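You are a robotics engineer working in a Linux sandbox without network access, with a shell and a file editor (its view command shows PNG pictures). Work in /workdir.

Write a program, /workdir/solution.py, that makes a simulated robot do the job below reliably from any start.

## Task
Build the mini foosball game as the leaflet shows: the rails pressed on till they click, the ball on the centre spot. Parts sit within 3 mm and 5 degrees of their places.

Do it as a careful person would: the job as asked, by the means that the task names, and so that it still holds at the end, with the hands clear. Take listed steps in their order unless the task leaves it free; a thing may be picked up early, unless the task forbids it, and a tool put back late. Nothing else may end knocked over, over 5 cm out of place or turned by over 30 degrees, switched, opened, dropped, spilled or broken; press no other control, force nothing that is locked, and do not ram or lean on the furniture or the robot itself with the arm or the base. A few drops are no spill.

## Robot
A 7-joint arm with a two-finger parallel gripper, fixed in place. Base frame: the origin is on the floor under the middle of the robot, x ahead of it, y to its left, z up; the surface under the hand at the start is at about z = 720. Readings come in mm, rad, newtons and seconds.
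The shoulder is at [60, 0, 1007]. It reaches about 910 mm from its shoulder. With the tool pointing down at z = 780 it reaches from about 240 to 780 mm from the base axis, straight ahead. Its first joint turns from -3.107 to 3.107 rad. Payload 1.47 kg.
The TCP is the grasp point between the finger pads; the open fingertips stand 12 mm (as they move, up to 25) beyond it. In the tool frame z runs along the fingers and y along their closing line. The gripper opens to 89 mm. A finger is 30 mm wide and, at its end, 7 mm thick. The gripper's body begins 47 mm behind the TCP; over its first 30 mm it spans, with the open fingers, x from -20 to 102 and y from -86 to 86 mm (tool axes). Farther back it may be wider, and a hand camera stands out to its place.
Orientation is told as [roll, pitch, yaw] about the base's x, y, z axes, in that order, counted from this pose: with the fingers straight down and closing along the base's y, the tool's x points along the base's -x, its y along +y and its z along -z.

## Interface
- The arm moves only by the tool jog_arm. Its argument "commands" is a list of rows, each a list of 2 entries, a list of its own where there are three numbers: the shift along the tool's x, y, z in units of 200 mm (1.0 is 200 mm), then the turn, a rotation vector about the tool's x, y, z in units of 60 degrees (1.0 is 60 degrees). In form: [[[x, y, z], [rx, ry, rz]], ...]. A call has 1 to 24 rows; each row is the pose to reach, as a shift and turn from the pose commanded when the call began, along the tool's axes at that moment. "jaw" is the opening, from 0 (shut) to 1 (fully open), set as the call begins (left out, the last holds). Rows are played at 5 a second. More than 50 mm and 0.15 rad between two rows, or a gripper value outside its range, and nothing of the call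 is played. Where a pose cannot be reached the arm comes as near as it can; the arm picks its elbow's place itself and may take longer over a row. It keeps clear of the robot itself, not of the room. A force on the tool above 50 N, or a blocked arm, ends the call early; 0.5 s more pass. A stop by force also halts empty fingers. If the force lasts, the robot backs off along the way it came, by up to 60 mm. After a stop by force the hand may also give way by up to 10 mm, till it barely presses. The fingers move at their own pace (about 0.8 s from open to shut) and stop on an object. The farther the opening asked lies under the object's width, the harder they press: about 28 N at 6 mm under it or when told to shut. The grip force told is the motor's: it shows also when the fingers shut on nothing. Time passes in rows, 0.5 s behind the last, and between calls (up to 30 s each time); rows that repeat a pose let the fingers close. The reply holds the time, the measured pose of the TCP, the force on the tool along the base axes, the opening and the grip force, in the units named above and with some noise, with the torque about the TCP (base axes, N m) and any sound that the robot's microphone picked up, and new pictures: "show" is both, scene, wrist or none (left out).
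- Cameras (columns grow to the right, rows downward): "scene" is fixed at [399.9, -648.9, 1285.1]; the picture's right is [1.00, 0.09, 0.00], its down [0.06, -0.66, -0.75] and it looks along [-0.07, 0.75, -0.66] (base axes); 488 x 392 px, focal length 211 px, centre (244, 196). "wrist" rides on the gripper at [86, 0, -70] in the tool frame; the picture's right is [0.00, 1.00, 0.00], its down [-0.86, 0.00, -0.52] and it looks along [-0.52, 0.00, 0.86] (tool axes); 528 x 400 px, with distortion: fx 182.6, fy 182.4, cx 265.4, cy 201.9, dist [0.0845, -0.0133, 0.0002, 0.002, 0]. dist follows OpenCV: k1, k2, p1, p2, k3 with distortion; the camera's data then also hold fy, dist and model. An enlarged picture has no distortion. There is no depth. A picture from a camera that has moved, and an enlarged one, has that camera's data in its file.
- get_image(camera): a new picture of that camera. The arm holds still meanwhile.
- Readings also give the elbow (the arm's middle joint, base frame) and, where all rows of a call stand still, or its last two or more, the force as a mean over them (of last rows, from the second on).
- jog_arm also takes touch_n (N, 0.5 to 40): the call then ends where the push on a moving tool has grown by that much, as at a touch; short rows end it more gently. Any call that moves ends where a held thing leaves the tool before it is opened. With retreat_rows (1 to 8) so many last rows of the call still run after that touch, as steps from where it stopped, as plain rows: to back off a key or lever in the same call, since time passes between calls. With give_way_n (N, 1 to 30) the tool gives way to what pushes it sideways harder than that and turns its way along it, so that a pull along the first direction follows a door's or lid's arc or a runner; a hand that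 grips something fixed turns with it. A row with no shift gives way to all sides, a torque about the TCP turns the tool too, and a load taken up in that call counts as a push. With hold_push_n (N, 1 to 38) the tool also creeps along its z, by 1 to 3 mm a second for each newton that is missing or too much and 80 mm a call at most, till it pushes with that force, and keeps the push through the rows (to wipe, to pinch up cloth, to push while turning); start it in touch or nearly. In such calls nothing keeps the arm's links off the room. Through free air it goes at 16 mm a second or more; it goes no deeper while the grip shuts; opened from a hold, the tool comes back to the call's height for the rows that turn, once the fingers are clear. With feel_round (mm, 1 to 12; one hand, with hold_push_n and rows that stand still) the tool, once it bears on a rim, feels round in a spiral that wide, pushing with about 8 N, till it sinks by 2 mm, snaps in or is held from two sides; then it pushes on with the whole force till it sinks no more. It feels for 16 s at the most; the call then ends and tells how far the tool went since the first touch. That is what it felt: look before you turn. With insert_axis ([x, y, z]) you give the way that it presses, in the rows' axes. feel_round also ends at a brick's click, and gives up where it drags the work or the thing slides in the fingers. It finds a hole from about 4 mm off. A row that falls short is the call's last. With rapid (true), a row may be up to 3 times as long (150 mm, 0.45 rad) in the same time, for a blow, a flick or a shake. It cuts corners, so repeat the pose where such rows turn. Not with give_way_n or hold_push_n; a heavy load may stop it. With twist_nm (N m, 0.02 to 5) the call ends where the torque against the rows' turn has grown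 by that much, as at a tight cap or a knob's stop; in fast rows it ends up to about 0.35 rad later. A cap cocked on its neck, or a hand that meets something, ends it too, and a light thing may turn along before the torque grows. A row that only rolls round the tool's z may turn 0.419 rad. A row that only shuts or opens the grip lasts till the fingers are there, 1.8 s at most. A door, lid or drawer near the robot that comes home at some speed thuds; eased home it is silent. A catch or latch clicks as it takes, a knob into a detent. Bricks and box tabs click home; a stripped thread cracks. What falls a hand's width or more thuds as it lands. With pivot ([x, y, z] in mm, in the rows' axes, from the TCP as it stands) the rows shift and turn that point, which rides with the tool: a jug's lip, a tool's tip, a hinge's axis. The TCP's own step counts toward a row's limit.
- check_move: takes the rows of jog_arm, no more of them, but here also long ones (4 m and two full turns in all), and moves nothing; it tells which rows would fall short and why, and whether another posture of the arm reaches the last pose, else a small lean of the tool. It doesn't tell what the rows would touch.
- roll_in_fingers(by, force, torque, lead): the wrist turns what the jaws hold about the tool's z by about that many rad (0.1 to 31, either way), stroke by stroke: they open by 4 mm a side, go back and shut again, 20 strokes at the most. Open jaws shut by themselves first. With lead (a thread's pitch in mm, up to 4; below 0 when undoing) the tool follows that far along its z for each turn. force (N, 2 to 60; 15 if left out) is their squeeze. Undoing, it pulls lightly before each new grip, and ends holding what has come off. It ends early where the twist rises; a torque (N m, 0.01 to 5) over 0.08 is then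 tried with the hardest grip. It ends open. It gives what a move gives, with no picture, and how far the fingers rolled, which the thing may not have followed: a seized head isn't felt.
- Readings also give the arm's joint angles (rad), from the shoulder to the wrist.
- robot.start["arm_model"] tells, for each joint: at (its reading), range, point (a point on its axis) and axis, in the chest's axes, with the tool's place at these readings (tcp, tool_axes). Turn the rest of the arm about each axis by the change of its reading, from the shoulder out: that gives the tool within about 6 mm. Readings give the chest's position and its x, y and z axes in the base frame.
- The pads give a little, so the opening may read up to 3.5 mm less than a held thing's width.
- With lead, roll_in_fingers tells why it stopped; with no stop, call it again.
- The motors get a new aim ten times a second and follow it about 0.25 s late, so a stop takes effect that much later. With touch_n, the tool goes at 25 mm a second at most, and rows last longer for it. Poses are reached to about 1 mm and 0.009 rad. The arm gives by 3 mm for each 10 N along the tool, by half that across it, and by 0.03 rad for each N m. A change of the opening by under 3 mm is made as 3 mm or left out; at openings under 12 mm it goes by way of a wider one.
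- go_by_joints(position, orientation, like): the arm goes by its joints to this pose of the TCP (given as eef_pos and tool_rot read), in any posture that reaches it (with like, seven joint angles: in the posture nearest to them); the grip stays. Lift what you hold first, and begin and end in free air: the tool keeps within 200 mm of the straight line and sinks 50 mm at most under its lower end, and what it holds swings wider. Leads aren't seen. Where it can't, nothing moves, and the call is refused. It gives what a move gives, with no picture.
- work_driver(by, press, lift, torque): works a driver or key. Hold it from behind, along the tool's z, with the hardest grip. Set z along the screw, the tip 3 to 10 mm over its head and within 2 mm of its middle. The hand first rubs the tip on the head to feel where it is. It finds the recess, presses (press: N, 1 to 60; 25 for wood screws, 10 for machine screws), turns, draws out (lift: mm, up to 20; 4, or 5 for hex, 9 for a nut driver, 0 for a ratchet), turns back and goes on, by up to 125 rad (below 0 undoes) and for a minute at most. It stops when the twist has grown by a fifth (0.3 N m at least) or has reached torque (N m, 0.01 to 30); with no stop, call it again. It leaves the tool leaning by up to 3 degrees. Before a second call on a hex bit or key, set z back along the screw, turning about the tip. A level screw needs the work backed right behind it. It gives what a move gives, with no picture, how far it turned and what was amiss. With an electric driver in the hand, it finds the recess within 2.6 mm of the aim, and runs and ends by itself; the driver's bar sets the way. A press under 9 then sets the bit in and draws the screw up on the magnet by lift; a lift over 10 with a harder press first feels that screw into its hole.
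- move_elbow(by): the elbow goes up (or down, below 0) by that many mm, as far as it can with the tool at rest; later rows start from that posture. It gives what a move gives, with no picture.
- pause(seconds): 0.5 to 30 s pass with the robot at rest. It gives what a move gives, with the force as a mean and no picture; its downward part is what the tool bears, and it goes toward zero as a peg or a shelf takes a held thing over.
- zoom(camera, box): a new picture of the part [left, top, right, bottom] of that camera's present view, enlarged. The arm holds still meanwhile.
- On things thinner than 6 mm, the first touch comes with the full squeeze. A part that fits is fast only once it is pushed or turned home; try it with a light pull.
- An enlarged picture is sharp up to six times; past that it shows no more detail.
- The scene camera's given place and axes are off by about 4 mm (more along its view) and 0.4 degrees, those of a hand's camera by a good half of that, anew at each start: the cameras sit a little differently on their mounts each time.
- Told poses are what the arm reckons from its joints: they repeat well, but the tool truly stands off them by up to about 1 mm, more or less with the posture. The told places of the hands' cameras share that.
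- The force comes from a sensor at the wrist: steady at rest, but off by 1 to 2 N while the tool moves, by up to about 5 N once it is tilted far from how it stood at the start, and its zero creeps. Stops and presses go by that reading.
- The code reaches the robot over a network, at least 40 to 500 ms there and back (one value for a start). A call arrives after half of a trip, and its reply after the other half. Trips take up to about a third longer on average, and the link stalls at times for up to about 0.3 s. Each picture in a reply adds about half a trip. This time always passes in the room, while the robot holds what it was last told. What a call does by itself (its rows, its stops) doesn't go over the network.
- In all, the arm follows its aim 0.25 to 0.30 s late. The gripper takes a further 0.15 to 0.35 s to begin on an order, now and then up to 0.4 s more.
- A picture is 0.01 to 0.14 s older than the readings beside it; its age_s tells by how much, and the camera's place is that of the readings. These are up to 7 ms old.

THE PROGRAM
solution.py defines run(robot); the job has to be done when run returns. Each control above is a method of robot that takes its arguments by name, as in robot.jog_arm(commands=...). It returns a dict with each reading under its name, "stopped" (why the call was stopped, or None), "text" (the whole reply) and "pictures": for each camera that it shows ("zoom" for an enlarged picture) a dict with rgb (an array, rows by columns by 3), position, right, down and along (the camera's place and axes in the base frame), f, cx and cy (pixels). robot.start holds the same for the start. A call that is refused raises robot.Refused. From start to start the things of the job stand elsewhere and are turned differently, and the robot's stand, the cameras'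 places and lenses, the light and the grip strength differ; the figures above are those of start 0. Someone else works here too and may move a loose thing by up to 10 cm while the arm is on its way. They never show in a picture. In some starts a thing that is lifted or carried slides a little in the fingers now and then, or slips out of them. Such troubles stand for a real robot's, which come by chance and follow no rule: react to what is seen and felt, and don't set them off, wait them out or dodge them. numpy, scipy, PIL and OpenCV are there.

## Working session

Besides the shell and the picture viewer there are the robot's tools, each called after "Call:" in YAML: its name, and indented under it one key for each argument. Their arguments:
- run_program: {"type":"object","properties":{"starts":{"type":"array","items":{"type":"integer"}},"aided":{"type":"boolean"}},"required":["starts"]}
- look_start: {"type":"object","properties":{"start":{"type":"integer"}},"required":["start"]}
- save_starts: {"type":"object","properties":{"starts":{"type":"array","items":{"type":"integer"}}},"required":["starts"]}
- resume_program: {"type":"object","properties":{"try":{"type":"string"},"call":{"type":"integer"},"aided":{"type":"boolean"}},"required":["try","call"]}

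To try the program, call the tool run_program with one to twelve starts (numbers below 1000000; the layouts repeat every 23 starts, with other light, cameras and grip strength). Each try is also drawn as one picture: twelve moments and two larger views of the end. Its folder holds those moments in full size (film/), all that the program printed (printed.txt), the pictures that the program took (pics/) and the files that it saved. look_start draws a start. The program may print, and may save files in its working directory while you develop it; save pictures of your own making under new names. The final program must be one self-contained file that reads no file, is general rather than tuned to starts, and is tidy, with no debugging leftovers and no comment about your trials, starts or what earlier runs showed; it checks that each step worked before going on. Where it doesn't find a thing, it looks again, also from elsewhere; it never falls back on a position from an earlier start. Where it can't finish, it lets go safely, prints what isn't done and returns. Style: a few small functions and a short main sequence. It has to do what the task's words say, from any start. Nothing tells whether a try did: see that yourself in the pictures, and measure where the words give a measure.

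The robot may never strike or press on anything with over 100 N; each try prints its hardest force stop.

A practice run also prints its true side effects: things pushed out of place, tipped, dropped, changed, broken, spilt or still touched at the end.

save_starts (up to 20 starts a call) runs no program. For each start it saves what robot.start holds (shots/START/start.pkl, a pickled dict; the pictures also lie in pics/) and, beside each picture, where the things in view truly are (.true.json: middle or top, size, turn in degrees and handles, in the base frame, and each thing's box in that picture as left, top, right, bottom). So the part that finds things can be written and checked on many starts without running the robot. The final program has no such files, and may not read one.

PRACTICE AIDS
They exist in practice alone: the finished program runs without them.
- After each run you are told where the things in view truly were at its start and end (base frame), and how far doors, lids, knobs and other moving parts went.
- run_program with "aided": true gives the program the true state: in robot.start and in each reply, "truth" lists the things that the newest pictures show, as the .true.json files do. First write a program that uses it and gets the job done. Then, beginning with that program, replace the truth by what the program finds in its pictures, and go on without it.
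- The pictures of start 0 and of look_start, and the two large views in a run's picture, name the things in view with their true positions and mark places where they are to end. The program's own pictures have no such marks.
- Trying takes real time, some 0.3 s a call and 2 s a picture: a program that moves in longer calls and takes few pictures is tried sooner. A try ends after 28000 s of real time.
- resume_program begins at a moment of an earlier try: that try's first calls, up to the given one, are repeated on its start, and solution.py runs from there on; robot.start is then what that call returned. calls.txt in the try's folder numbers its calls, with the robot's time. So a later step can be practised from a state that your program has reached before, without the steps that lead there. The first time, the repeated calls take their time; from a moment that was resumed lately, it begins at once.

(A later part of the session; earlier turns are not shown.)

View /workdir/tmp/o.png

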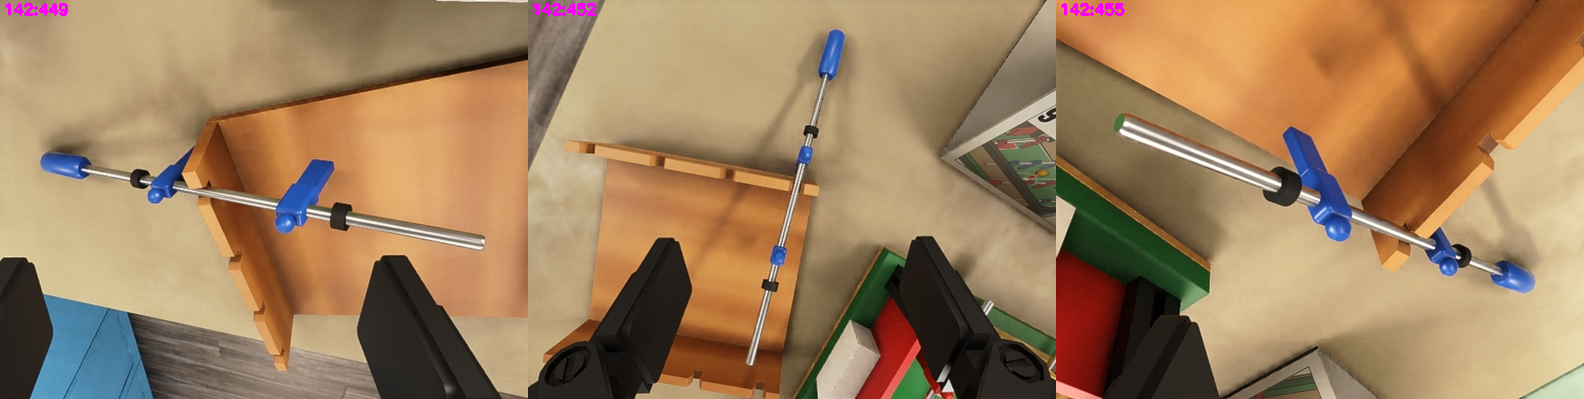

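```bash
cd /workdir && ls && wc -l src/* && cat build.sh
```

```text
__pycache__
build.sh
dbg
ed.py
fits.pkl
lg.sh
log.txt
pics
runs
shots
sm.sh
sm2.sh
solution.py
src
src_019
src_023
src_024b
src_025
src_026
src_027
start0
tmp
tr.sh
  116 src/10_head.py
  235 src/20_shapes.py
  169 src/30_arm.py
  138 src/40_see.py
   84 src/45_fit.py
  150 src/50_find.py
  193 src/60_world.py
  261 src/70_hand.py
   99 src/90_run.py
 1445 total
#!/bin/bash
cd /workdir; cat src/[0-9]*.py "$@" > solution.py; python3 -m py_compile solution.py
```

```bash
cd /workdir && cat src/10_head.py src/20_shapes.py src/30_arm.py
```

```text
"""Builds the mini foosball game. Lengths are in mm, poses are 4x4 matrices.

The hand camera is calibrated on the board. Parts are found by their colours in several views,
and measured, on the table and in the fingers, by fitting their edges to enlarged pictures.
"""
import re
from collections import namedtuple
from contextlib import suppress
from itertools import product

import cv2
import numpy as np
from numpy.linalg import inv, norm
from scipy.optimize import least_squares
from scipy.spatial import KDTree
from scipy.spatial.transform import Rotation

PI = np.pi
TABLE = 720.0
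LEAFLET_FOOT, LEAFLET_SLOPE, LEAFLET_HALF = 120, 0.45, 330
UP = np.array([0.0, 0.0, 1.0])


class Trouble(Exception):
    """A step did not work."""


# ---------------------------------------------------------------- geometry

def frame(at=(0, 0, 0), turn=(0, 0, 0)):
    pose = np.eye(4)
    pose[:3, :3] = Rotation.from_rotvec(turn).as_matrix()
    pose[:3, 3] = at
    return pose


def turned(yaw, at=(0, 0, 0)):
    return frame(at, (0, 0, yaw))


def raised(pose, by):
    return frame((0, 0, by)) @ pose


def put(pose, points):
    return np.asarray(points, float) @ pose[:3, :3].T + pose[:3, 3]


def twist(start, end):
    """Shift and rotation vector from one pose to another, along the axes of the first."""
    step = inv(start) @ end
    return np.r_[step[:3, 3], Rotation.from_matrix(step[:3, :3]).as_rotvec()]


def gap(one, other):
    return norm(one[:3, 3] - other[:3, 3])


def unit(vectors):
    return vectors / (norm(vectors, axis=-1, keepdims=True) + 1e-9)


def heading(vector):
    return np.arctan2(vector[1], vector[0])


def level(pose):
    """The upright axes at a pose."""
    return turned(heading(pose[:3, 0]), pose[:3, 3])


def upright(pose):
    return pose[2, 2] > 0.97


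def wrapped(angle):
    return (angle + PI) % (2 * PI) - PI


def spaced(low, high, step):
    """The middles of equal pieces, each at most a step long."""
    count = max(1, int(np.ceil((high - low) / step)))
    return low + (np.arange(count) + 0.5) * (high - low) / count


def lattice(*axes):
    return np.stack(np.meshgrid(*axes, indexing="ij"), -1).reshape(-1, len(axes))


def box(x, y, z):
    """A box as its two corners. A single number stands for that much to both sides."""
    return np.array([sorted(side) if np.ndim(side) else (-side, side) for side in (x, y, z)], float).T


def vertices(boxes):
    return np.where(lattice(*[(0, 1)] * 3), boxes[:, 1:], boxes[:, :1])


def fill(boxes):
    return np.vstack([lattice(*(spaced(*side, 9) for side in solid.T)) for solid in boxes])


def distance(points, boxes):
    """From each point to the nearest box; negative inside."""
    beyond = np.maximum(boxes[:, 0] - points[:, None], points[:, None] - boxes[:, 1])
    return (norm(np.maximum(beyond, 0), axis=2) + np.minimum(beyond.max(2), 0)).min(1)


def hidden(eye, points, boxes, grow):
    """Which points lie behind a box, seen from the eye."""
    rays = (points - eye + 1e-9)[:, None]
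    one, other = (boxes[:, 0] - grow - eye) / rays, (boxes[:, 1] + grow - eye) / rays
    enter, leave = np.minimum(one, other).max(2), np.maximum(one, other).min(2)
    return ((enter < leave) & (enter < 1) & (leave > 0)).any(1)


# ---------------------------------------------------------------- the parts

def segment(start, end):
    """Rows of (point, direction) along a line."""
    start, end = np.array(start, float), np.array(end, float)
    length = norm(end - start)
    shares = spaced(0, 1, 0.4 / length ** 0.45)[:, None]
    return np.c_[start + shares * (end - start), np.tile((end - start) / length, (len(shares), 1))]


def circle(centre, radius, axis, count=24):
    one = unit(np.cross(axis, (0.3, 0.5, 0.1)))
    angles = spaced(0, 2 * PI, 2 * PI / count)[:, None]
    spokes = np.cos(angles) * one + np.sin(angles) * np.cross(axis, one)
    return np.c_[centre + radius * spokes, np.cross(axis, spokes)]


def prism(rim, axis, half):
    """The edges of a flat outline drawn out along an axis."""
    loops = [np.insert(np.array(rim, float), axis, end, 1) for end in (-half, half)]
    sides = [ends for loop in loops for ends in zip(loop, np.roll(loop, 1, 0))]
    return np.vstack([segment(*ends) for ends in (*zip(*loops), *sides)])


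def creases(boxes):
    """The edges of a union of boxes, without the seams between flush faces."""
    found = []
    for solid, axis, (i, j) in product(boxes, range(3), product((0, 1), repeat=2)):
        across = np.roll(np.eye(3), -axis, 0)[1:]
        corner = solid[i] * across[0] + solid[j] * across[1]
        rows = segment(*(corner + np.eye(3)[axis] * solid[end] for end in (0, 1)))
        filled = sum(distance(rows[:, :3] + 0.2 * np.dot(signs, across), boxes) < 0
                     for signs in product((-1, 1), repeat=2))
        found.append(rows[filled % 2 == 1])
    return np.vstack(found)


def lathe(profile, axis=0):
    """Points on a turned body, from pairs of (place along the axis, radius)."""
    return np.vstack([circle(np.eye(3)[axis] * at, radius, np.eye(3)[axis], 20)[:, :3] for at, radius in profile])


def rounded(solid, radius):
    """Points on a box with rounded edges."""
    ways = unit(lattice(*[(0, 1)] * 3)[1:])
    return np.vstack([np.where(signs, solid[1] + radius * (ways - 1), solid[0] - radius * (ways - 1))
                      for signs in product((0, 1), repeat=3)])


Hold = namedtuple("Hold", "tip width turn flips", defaults=[(0, 0, 0), (0, PI)])
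Hold.__doc__ = """Where the fingertips take a part, its width there, and the ways round for the hand.
In the turned axes the fingers close along y and come from z."""
SIDES = [(PI / 2, 0, 0), (-PI / 2, 0, 0)]


class Shape:
    """A kind of part. Its x runs along it and its z is up in the game.

    solids: (colour, box) pairs; edges: those of the solids if none are given;
    turns: in how many turns about z it is the same; alike: turns about its middle that look much the same;
    rests: the ways it is laid out, as (height over the table, pitch); least: the rating from which it counts as found;
    holds: for building it in; entry: how high over its place it meets its guides; tight: it goes between two posts;
    spares and stages: further holds for when it has fallen, and where it is then set down, as (place, yaw, roll).
    """

    def __init__(self, name, solids, edges=None, turns=1, alike=(), middle=0, rests=((0, 0),), least=0.15,
                 holds=(), entry=68, tight=False, spares=(), stages=()):
        self.name, self.least, self.entry, self.tight = name, least, entry, tight
        self.holds, self.spares, self.middle = holds, spares, frame(middle * UP)
        self.stages = [turned(yaw, at) @ frame(turn=(roll, 0, 0)) @ inv(self.middle) for at, yaw, roll in stages]
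        self.rests = [frame((0, 0, TABLE + height), (0, pitch, 0)) for height, pitch in rests]
        self.alike = [frame(middle * UP, turn) @ frame(-middle * UP) for turn in ((0, 0, 0), *alike)]
        self.twins = [turned(2 * PI * k / turns) for k in range(turns)]
        self.solids, self.boxes = solids, np.array([solid for _, solid in solids])
        self.edges = creases(self.boxes) if edges is None else edges
        self.size = norm(self.edges[:, :3], axis=1).max()
        self.corners = lattice(*np.c_[self.edges[:, :3].min(0), self.edges[:, :3].max(0)])
        self.filling = fill(self.boxes)
        self.points, self.probes = np.vstack([self.edges[:, :3], self.filling]), self.make_probes()

    def make_probes(self):
        """Rows of (point, weight) for each colour: just inside it, and just beside it."""
        random, probes = np.random.default_rng(0), {}
        ways = np.tile(np.vstack([np.eye(3)[:2], -np.eye(3)[:2]] * 3 + [UP, -UP]), (3, 1))
        for colour in sorted({colour for colour, _ in self.solids if colour}):
            own = np.array([solid for name, solid in self.solids if name == colour])
            sizes, rows = np.prod(own[:, 1] - own[:, 0], axis=1), []
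            for way, (low, high) in zip(ways, own[random.choice(len(own), len(ways), p=sizes / sizes.sum())]):
                ray = low + random.uniform(0.25, 0.75, 3) * (high - low) + np.arange(-3, 400)[:, None] * way
                gaps = distance(ray, own)
                out = np.argmax(gaps > 8)
                rows += [(*ray[np.flatnonzero(gaps[:out] < 0)[-1] - 2], 1), (*ray[out], -1)]
            probes[colour] = np.array(rows) / (1, 1, 1, len(ways))
        return probes

    def play(self, shift):
        """How far the part may be off in all six ways, if its middle is off by the shift."""
        extent = np.ptp(self.corners, axis=0)
        return np.r_[[shift] * 3, np.minimum(0.25, 1.5 * shift / np.maximum(np.roll(extent, 1), np.roll(extent, 2)))]

    def outline(self, eye):
        return self.edges[~hidden(eye, self.edges[:, :3], self.boxes, -0.1)]


class Rounded(Shape):
    """A part without sharp edges, made of (colour, points on a convex body) pairs."""

    def __init__(self, name, bodies, **features):
        self.bodies = [points for _, points in bodies]
        margins = [min(np.sort(np.ptp(points, axis=0))[:2] * (0.3, 0.15)) for points in self.bodies]
        cores = [(colour, np.array([points.min(0) + margin, points.max(0) - margin]))
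                 for (colour, points), margin in zip(bodies, margins)]
        super().__init__(name, cores, **features)

    def outline(self, eye):
        rows = []
        for points in self.bodies:
            ahead = unit(points.mean(0) - eye)
            one = unit(np.cross(ahead, (0.3, 0.5, 0.1)))
            rays = (points - eye) @ np.c_[one, np.cross(ahead, one), ahead]
            loop = points[cv2.convexHull(np.float32(rays[:, :2] / rays[:, 2:]), returnPoints=False).ravel()]
            rows += [segment(*ends) for ends in zip(loop, np.roll(loop, 1, 0))]
        rows = np.vstack(rows)
        return rows[~hidden(eye, rows[:, :3], self.boxes, 0)]


def make_board():
    lines = [((-130, y), (130, y)) for y in (-80.7, 80.7)] + [((x, -78), (x, 78)) for x in (-132, 132)]
    for side in (-1, 1):
        lines += [((0, side * 26), (0, side * 78)), ((side * 105.1, -30), (side * 105.1, 30))]
        lines += [((side * 107, y), (side * 130, y)) for y in (-32.5, 32.5)]
    marks = [circle((0, 0, 0.6), radius, UP, 36) for radius in (21.4, 23.6, 6.3)]
    for (start, end), side in product(lines, (-1.1, 1.1)):
        aside = side * unit(np.cross(UP, (*np.subtract(end, start), 0))) + 0.6 * UP
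        marks.append(segment(aside + (*start, 0), aside + (*end, 0)))
    solids = [(None, box(172, 105, (-24, -16))), ("green", box(134.7, 105, (-16, 0)))]
    for side in (-1, 1):
        solids += [("green", box((side * 159.3, side * 172), 105, (-16, 0))),
                   ("green", box((side * 134.7, side * 159.3), 74.7, (-16, 0)))]
        solids += [("green", box((side * 134.7, side * 159.3), (y * 99.3, y * 105), (-16, 0))) for y in (-1, 1)]
    edges = np.vstack([creases(np.array([solid for _, solid in solids])), *marks])
    solids += [(colour, box((side * 107, side * 130), 31, (-1, 0))) for side, colour in ((-1, "red"), (1, "blue"))]
    return Shape("board", solids, edges, rests=[(24, 0)])


def make_post():
    solids = [box(12, 12, (0, 16)), box(6, 6, (16, 84))]
    for x, y in product((-1, 1), repeat=2):
        solids += [box((x * gap, x * 12), (y * gap, y * 12), z) for gap, z in ((3.3, (16, 80)), (5.3, (80, 84)))]
    edges = creases(np.array(solids))
    yaws = (PI / 8, PI / 4, -PI / 8)
    return Shape("corner post", [("black", solid) for solid in solids], edges[abs(edges[:, 2] - 81.9) > 2], turns=4,
                 alike=[*np.outer(yaws, UP), *(turned(yaw / 2)[:3, 0] * PI for yaw in (0, *yaws))], middle=42,
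                 least=0.16, holds=[Hold((0, 0, 52), 24)], entry=16, spares=[Hold((-10, 0, 56), 24, (0, PI / 2, 0))],
                 stages=[((0, 0, 66), 0, 0), ((0, 0, 66), PI / 4, 0), *product([(0, 0, 36)], ACROSS, [PI / 2])])


def flat_holds(places, depth, middle, width):
    """Holds across the height of a part that lies on either side; the fingertips reach that far under its middle."""
    return [Hold((x, depth * np.sign(turn[0]), middle), width, turn) for x in places for turn in SIDES]


def make_side_wall():
    solids = [box(140.5, 3, (0, 40))]
    for gap, z in ((3.5, (40, 56)), (6, (56, 60))):
        ends = [-140.5, *(x + side * gap for x in NOTCHES for side in (-1, 1)), 140.5]
        solids += [box(x, 3, z) for x in zip(ends[::2], ends[1::2])]
    notch = ((-6, 60), (-3.5, 56), (-3.5, 40), (3.5, 40), (3.5, 56), (6, 60))
    rim = [(-140.5, 0), (-140.5, 60), *((at + x, z) for at in NOTCHES for x, z in notch), (140.5, 60), (140.5, 0)]
    return Shape("side wall", [("wood", solid) for solid in solids], prism(rim, 1, 3), turns=2, alike=[(PI, 0, 0)],
                 middle=30, rests=[(4, 0)], least=0.12, tight=True,
                 holds=[Hold((x, 0, 34), 6, flips=[PI]) for x in (10, 80, -60)],
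                 spares=flat_holds((0, 60, -60, 115, -115), 1.5, 30, 60), stages=ON_POSTS)


def make_goal_wall(colour):
    solids = [box(80.5, 3, (31, 60)), box((-80.5, -30), 3, (0, 31)), box((30, 80.5), 3, (0, 31))]
    net = [box(33, (3, 24), (31, 34)), box(33, (21, 24), (0, 31))]
    net += [box((side * 30, side * 33), (3, 21), (0, 31)) for side in (-1, 1)]
    return Shape(f"{colour} goal wall", [(colour, solid) for solid in solids] + [(None, solid) for solid in net],
                 alike=PI * np.eye(3), middle=30, holds=[Hold((0, 0, 38), 6)], tight=True,
                 spares=flat_holds((-52, 52), 1.5, 30, 60), stages=ON_POSTS)


def make_rod(colour, players):
    player = [rounded(box(7, 5, (-14, 7.7)), 2.2), rounded(box(6, 3, (-38, -14)), 1),
              lathe([(7.8, 3), (10.3, 4.6), (12.3, 4.6), (15.3, 2.5)], 2)]
    bodies = [(colour, points + (x, 0, 0)) for x in players for points in player]
    bodies += [(None, lathe([(side * 59, 6), (side * 65, 6)])) for side in (-1, 1)]
    bodies += [(None, lathe([(-114.6, 3), (115, 3)])), (colour, lathe([(115, 6), (117.7, 8), (155.6, 8), (158.3, 6)]))]
    places = np.clip(sorted(players, key=lambda x: abs(x - 20)), -42, 42)
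    return Rounded(f"{colour} {len(players)}-player rod", bodies, alike=[(k * PI / 6, 0, 0) for k in range(1, 12)],
                   rests=[(49, 0), (38, 0), *product((47, 55), (-0.3, -0.15, 0.15, 0.3))], least=0.2,
                   holds=[Hold((x, 0, -12), 10) for x in places], entry=22, spares=flat_holds(places, 1.5, -11.3, 53.3),
                   stages=product([(x, 0, 67) for x in NOTCHES], ACROSS, (0, *ACROSS)))


def make_rail(name, half):
    rim = [(3.3, 8.3), (3.3, 0), (6.3, 0), (7, 0.7), (7, 15.3), (6.3, 16)]
    solids = [box(half - 0.7, y, z) for y, z in ((6.3, (8.3, 16)), ((3.3, 7), (0.7, 15.3)), ((-7, -3.3), (0.7, 15.3)))]
    spares = [hold for x in (0, 45, -45)
              for hold in (*flat_holds([x], 4.5, 8, 16), Hold((x, 0, 13.5), 14, (PI, 0, 0)), Hold((x, 0, 2.5), 14))]
    return Shape(name, [("black", solid) for solid in solids],
                 prism(rim + [(-y, z) for y, z in rim[::-1]], 0, half - 0.35), turns=2,
                 alike=[(k * PI / 4, 0, 0) for k in range(1, 8)], middle=8, least=0.25,
                 holds=[Hold((half - 86, 0, 2.5), 14, flips=[PI])], entry=16, tight=True, spares=spares,
                 stages=product([(x, -83, 102) for x in (-147, 147)], ACROSS, (0.25, 0.25 - PI / 2)))


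NOTCHES, ACROSS = (-105, -35, 35, 105), (-PI / 2, PI / 2)
ON_POSTS = list(product([(-147, 0, 95), (147, 0, 95)], ACROSS, ACROSS))
BOARD, POST, SIDE_WALL = make_board(), make_post(), make_side_wall()
RED_WALL, BLUE_WALL = make_goal_wall("red"), make_goal_wall("blue")
RED_TWO, RED_THREE = make_rod("red", (-40, 40)), make_rod("red", (-48, 0, 48))
BLUE_TWO, BLUE_THREE = make_rod("blue", (-40, 40)), make_rod("blue", (-48, 0, 48))
LONG_RAIL, SHORT_RAIL = make_rail("long rail", 134), make_rail("short rail", 74)
SPHERE = lathe([(10 * np.cos(angle), 10 * np.sin(angle)) for angle in spaced(0, PI, 0.2)], 2)
BALL = Rounded("ball", [("yellow", SPHERE)], turns=12, rests=[(14, 0), (10, 0), (34, 0)], holds=[Hold((0, 0, -5), 20)],
               entry=8)
WALLS, RAILS = (SIDE_WALL, RED_WALL, BLUE_WALL), (LONG_RAIL, SHORT_RAIL)
RODS = (RED_THREE, BLUE_THREE, RED_TWO, BLUE_TWO)
RIM = fill([box(172, (y, y), (-24, 4)) for y in (-105, 105)] + [box((x, x), 105, (-24, 4)) for x in (-172, 172)])
STAND, RACK = fill([box(153, 25, (-4, 16))]), fill([box(x, 25, (-49, 13)) for x in ((-93, -85), (85, 93))])

STEPS = [(shape, turned(yaw, at)) for shape, yaw, at in [
    *((POST, 0, (x, y, -16)) for x, y in product((-147, 147), (-87, 87))),
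    (SIDE_WALL, 0, (0, -87, 0)), (SIDE_WALL, 0, (0, 87, 0)),
    (RED_WALL, PI / 2, (-147, 0, 0)), (BLUE_WALL, -PI / 2, (147, 0, 0)),
    (RED_TWO, -PI / 2, (-105, 0, 43)), (RED_THREE, -PI / 2, (35, 0, 43)),
    (BLUE_THREE, PI / 2, (-35, 0, 43)), (BLUE_TWO, PI / 2, (105, 0, 43)),
    (LONG_RAIL, 0, (0, -87, 52)), (LONG_RAIL, 0, (0, 87, 52)),
    (SHORT_RAIL, PI / 2, (-147, 0, 52)), (SHORT_RAIL, PI / 2, (147, 0, 52)),
    (BALL, 0, (0, 0, 10.3))]]


# ---------------------------------------------------------------- the arm

DOWN = np.diag([-1.0, 1.0, -1.0, 1.0])
FULL_OPENING = 89.0
SPIN_LIMIT = 2.7
CLEAR = 832.0
NO_LOAD = [(0, 0, 50)]


def fingertip(opening):
    """How far the fingertips stand beyond the TCP."""
    return np.sqrt(55 ** 2 - (opening / 2 - 9) ** 2) - 30


def hand_boxes(opening):
    """Wrist, camera, body, and then the fingers with their links, in the tool frame."""
    tip = fingertip(opening)
    boxes = [box(45, 45, (-290, -160)), box((30, 104), 17, (-125, -52)), box((-22, 31), 50, (-160, -45))]
    for side in (-1, 1):
        for wide, thick, back in ((15.5, 7, (0, 40)), (9, 13, (6, 40)), (15, 19, (36, 52)), (9, 32, (50, 62)),
                                  (9, 49, (60, 78))):
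            boxes.append(box(wide, (side * opening / 2, side * (opening / 2 + thick)), tip - np.array(back)))
    return np.array(boxes)


def eased(count, ease):
    """Shares of a way, with shorter steps at both ends."""
    shares = np.arange(1, count + 1) / count
    return shares - ease * np.sin(2 * PI * shares) / (2 * PI)


def path(start, goal, step, ease=0):
    way = twist(start, goal)
    count = int(max(norm(way[:3]) / step, (1 + ease) * norm(way[3:]) / 0.1)) + 1
    return [start @ frame(*(share * way).reshape(2, 3)) for share in eased(count, ease)]


class Arm:
    def __init__(self, robot):
        self.robot, self.clicks, self.turning_radius = robot, 0, 440
        self.note(robot.start)
        chest = np.array(robot.start["chest position"])
        self.shoulder = chest + robot.start["arm_model"]["point"][1]

    def note(self, reply):
        self.reply, self.opening = reply, reply["gripper_width"]
        turn = Rotation.from_euler("xyz", reply["tool_rot"]).as_rotvec()
        self.pose = frame(reply["eef_pos"], turn) @ DOWN
        self.clicks += bool(re.search("heard:.*(snap|click)", reply["text"]))

    def call(self, control, **arguments):
        try:
            self.note(control(**arguments))
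        except self.robot.Refused as refusal:
            raise Trouble(f"a move was refused ({refusal})") from refusal

    def spare_reach(self, pose):
        """How far the arm is from being stretched out, or from folding onto itself."""
        along = pose[:3, 2]
        flange = pose[:3, 3] - 247 * along - self.shoulder
        wrist = flange - 76 * unit(flange - along * (flange @ along))
        return min(649 - norm(wrist), norm(flange[:2]) - 185)

    def wrist(self, pose):
        """How well the wrist is bent (0 if it is straight or bent back), and the last joint's turn."""
        along, spin = pose[:3, 2], self.polar(pose)[3]
        flange = pose[:3, 3] - 247 * along - self.shoulder
        forearm = turned(heading(flange))
        for _ in range(3):
            outward = unit(forearm[:3, 0] - along * (forearm[:3, 0] @ along))
            wrist = flange - 76 * outward
            span = np.clip(norm(wrist), 100, 648)
            droop = 0.22 + np.arccos((span + 34400 / span) / 702) - np.arctan2(wrist[2], norm(wrist[:2]))
            forearm = turned(heading(wrist)) @ frame(turn=(0, droop, 0))
        _, aside, back = along @ forearm[:3, :3]
        return np.hypot(aside, min(back, 0)), spin + wrapped(heading(outward @ pose[:3, :3]) - spin)

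    def aloft(self, pose, load=NO_LOAD):
        """The nearest pose within reach in which the hand and its load (points in the tool frame) clear everything."""
        lowest = put(pose, np.vstack([*vertices(hand_boxes(self.opening)), load]))[:, 2].min()
        pose, outward = raised(pose, max(0, CLEAR - lowest)), unit((pose[:3, 3] - self.shoulder) * (1, 1, 0))
        poses = (frame(shift * outward) @ pose for shift in sorted(range(-120, 120, 3), key=abs))
        return next((other for other in poses if self.spare_reach(other) > 3), pose)

    def polar(self, pose):
        """Bearing, radius and height about the shoulder, the last joint's turn, and the tool's lean."""
        x, y, z = pose[:3, 3] - self.shoulder
        bearing = np.arctan2(y, x)
        lean = unit(np.cross(-UP, pose[:3, 2])) * np.arccos(np.clip(-pose[2, 2], -1, 1))
        spin = wrapped(heading((frame(turn=-lean) @ pose)[:3, 0]) - bearing)
        return np.r_[bearing, np.hypot(x, y), z, spin, put(turned(-bearing), lean)]

    def from_polar(self, bearing, radius, height, spin, *lean):
        base = turned(bearing, self.shoulder)
        return base @ frame((radius, 0, height), lean or (0, 0, 0)) @ turned(spin + PI) @ DOWN

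    def follow(self, poses, **options):
        """Passes through the poses; tells whether a touch that was asked for ended the move."""
        for first in range(0, len(poses), 24):
            steps = [twist(self.pose, pose) for pose in poses[first:first + 24]]
            rows = [[list(step[:3] / 200), list(step[3:] * 3 / PI)] for step in steps]
            self.call(self.robot.jog_arm, commands=rows, **options)
            if self.reply["stopped"] and "left the tool" in self.reply["stopped"]:
                raise Trouble("it slipped out of the fingers")
            if self.reply["stopped"] and options.keys() - {"jaw"}:
                return True
            short = "out of reach" in self.reply["text"] and gap(self.pose, poses[:first + 24][-1]) > 5
            if self.reply["stopped"] or short:
                raise Trouble("the arm did not get there")
        return False

    def line(self, goal, step=25, **options):
        return self.follow(path(self.pose, goal, step), **options)

    def reach(self, goal, step=25, start=None):
        """Goes straight to the goal with care; nothing may be in the way."""
        poses = path(self.pose, goal, step) if start is None else [start, *path(start, goal, step)]
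        if self.follow(poses, touch_n=5) and gap(goal, self.pose) > 3:
            raise Trouble("the hand met something")

    def settle(self, goal, held):
        """Brings a held part closely to the goal. The joints stick in small steps, so each try backs off first."""
        axes = turned(self.polar(goal)[0], (goal @ held)[:3, 3])
        aside = axes @ frame((2, 3, 6), (0.012, 0.012, -0.012)) @ inv(axes) @ goal
        for _ in range(4):
            stopped = self.follow([aside] * 2 + [goal] * 3, touch_n=4)
            miss = twist(goal @ held, self.pose @ held)
            if stopped or (norm(miss[:2]) < 0.35 and norm(miss[3:]) < 0.005):
                return

    def route(self, goal, load=NO_LOAD):
        """Poses that rise and go round the shoulder to above the goal, drawing in while the last joint turns."""
        top = self.aloft(self.pose, load)
        start = self.polar(top)
        way = self.polar(self.aloft(goal, load)) - start
        way[0] = wrapped(way[0])
        draw_in = np.clip(start[1] + way[1] / 2 - self.turning_radius, 0, 150) * min(1, abs(way[3]) / 1.2)
        length = np.hypot(way[0] * (start[1] + max(0, way[1])), norm(way[1:3])) + 2 * draw_in
        count = int(max(length / 28, (abs(way[0] + way[3]) + norm(way[4:])) / 0.085)) + 3
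        inward = np.eye(len(way))[1] * draw_in
        poses = [self.from_polar(*(start + share * way - inward * np.sin(PI * share))) for share in eased(count, 0.33)]
        return path(self.pose, top, 18, 1) + [self.aloft(pose, load) for pose in (*poses, poses[-1])]

    def travel(self, goal, **options):
        """Takes the empty hand up, across, and down to the goal."""
        joints = np.abs(self.reply["joint angles"])
        if joints[2] > 0.6 or joints[4] > 1.8:
            self.straighten()
        self.follow(self.route(goal), **options)
        if gap(goal, self.pose) > 5:
            self.reach(goal)

    def straighten(self):
        """Lifts the hand and puts the elbow, which drifts aside as the arm moves, over the line to the hand."""
        with suppress(Trouble):
            self.line(self.aloft(raised(self.pose, max(0, CLEAR + 95 - self.pose[2, 3]))))
        bearing, radius, height, spin = self.polar(self.pose)[:4]
        spin = np.clip(spin, -SPIN_LIMIT, SPIN_LIMIT)
        goal = self.from_polar(bearing, np.clip(radius, 350, 550), max(height, -30), spin)
        angles = Rotation.from_matrix((goal @ DOWN)[:3, :3]).as_euler("xyz")
        with suppress(Trouble):
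            if self.pose[2, 3] > CLEAR + 20:
                self.call(self.robot.go_by_joints, position=list(goal[:3, 3]), orientation=list(angles),
                          like=[bearing, 0, 0, 2, 0, 1.2, -spin])

    def jaws(self, opening):
        self.follow([self.pose] * 3, jaw=opening / FULL_OPENING)
```

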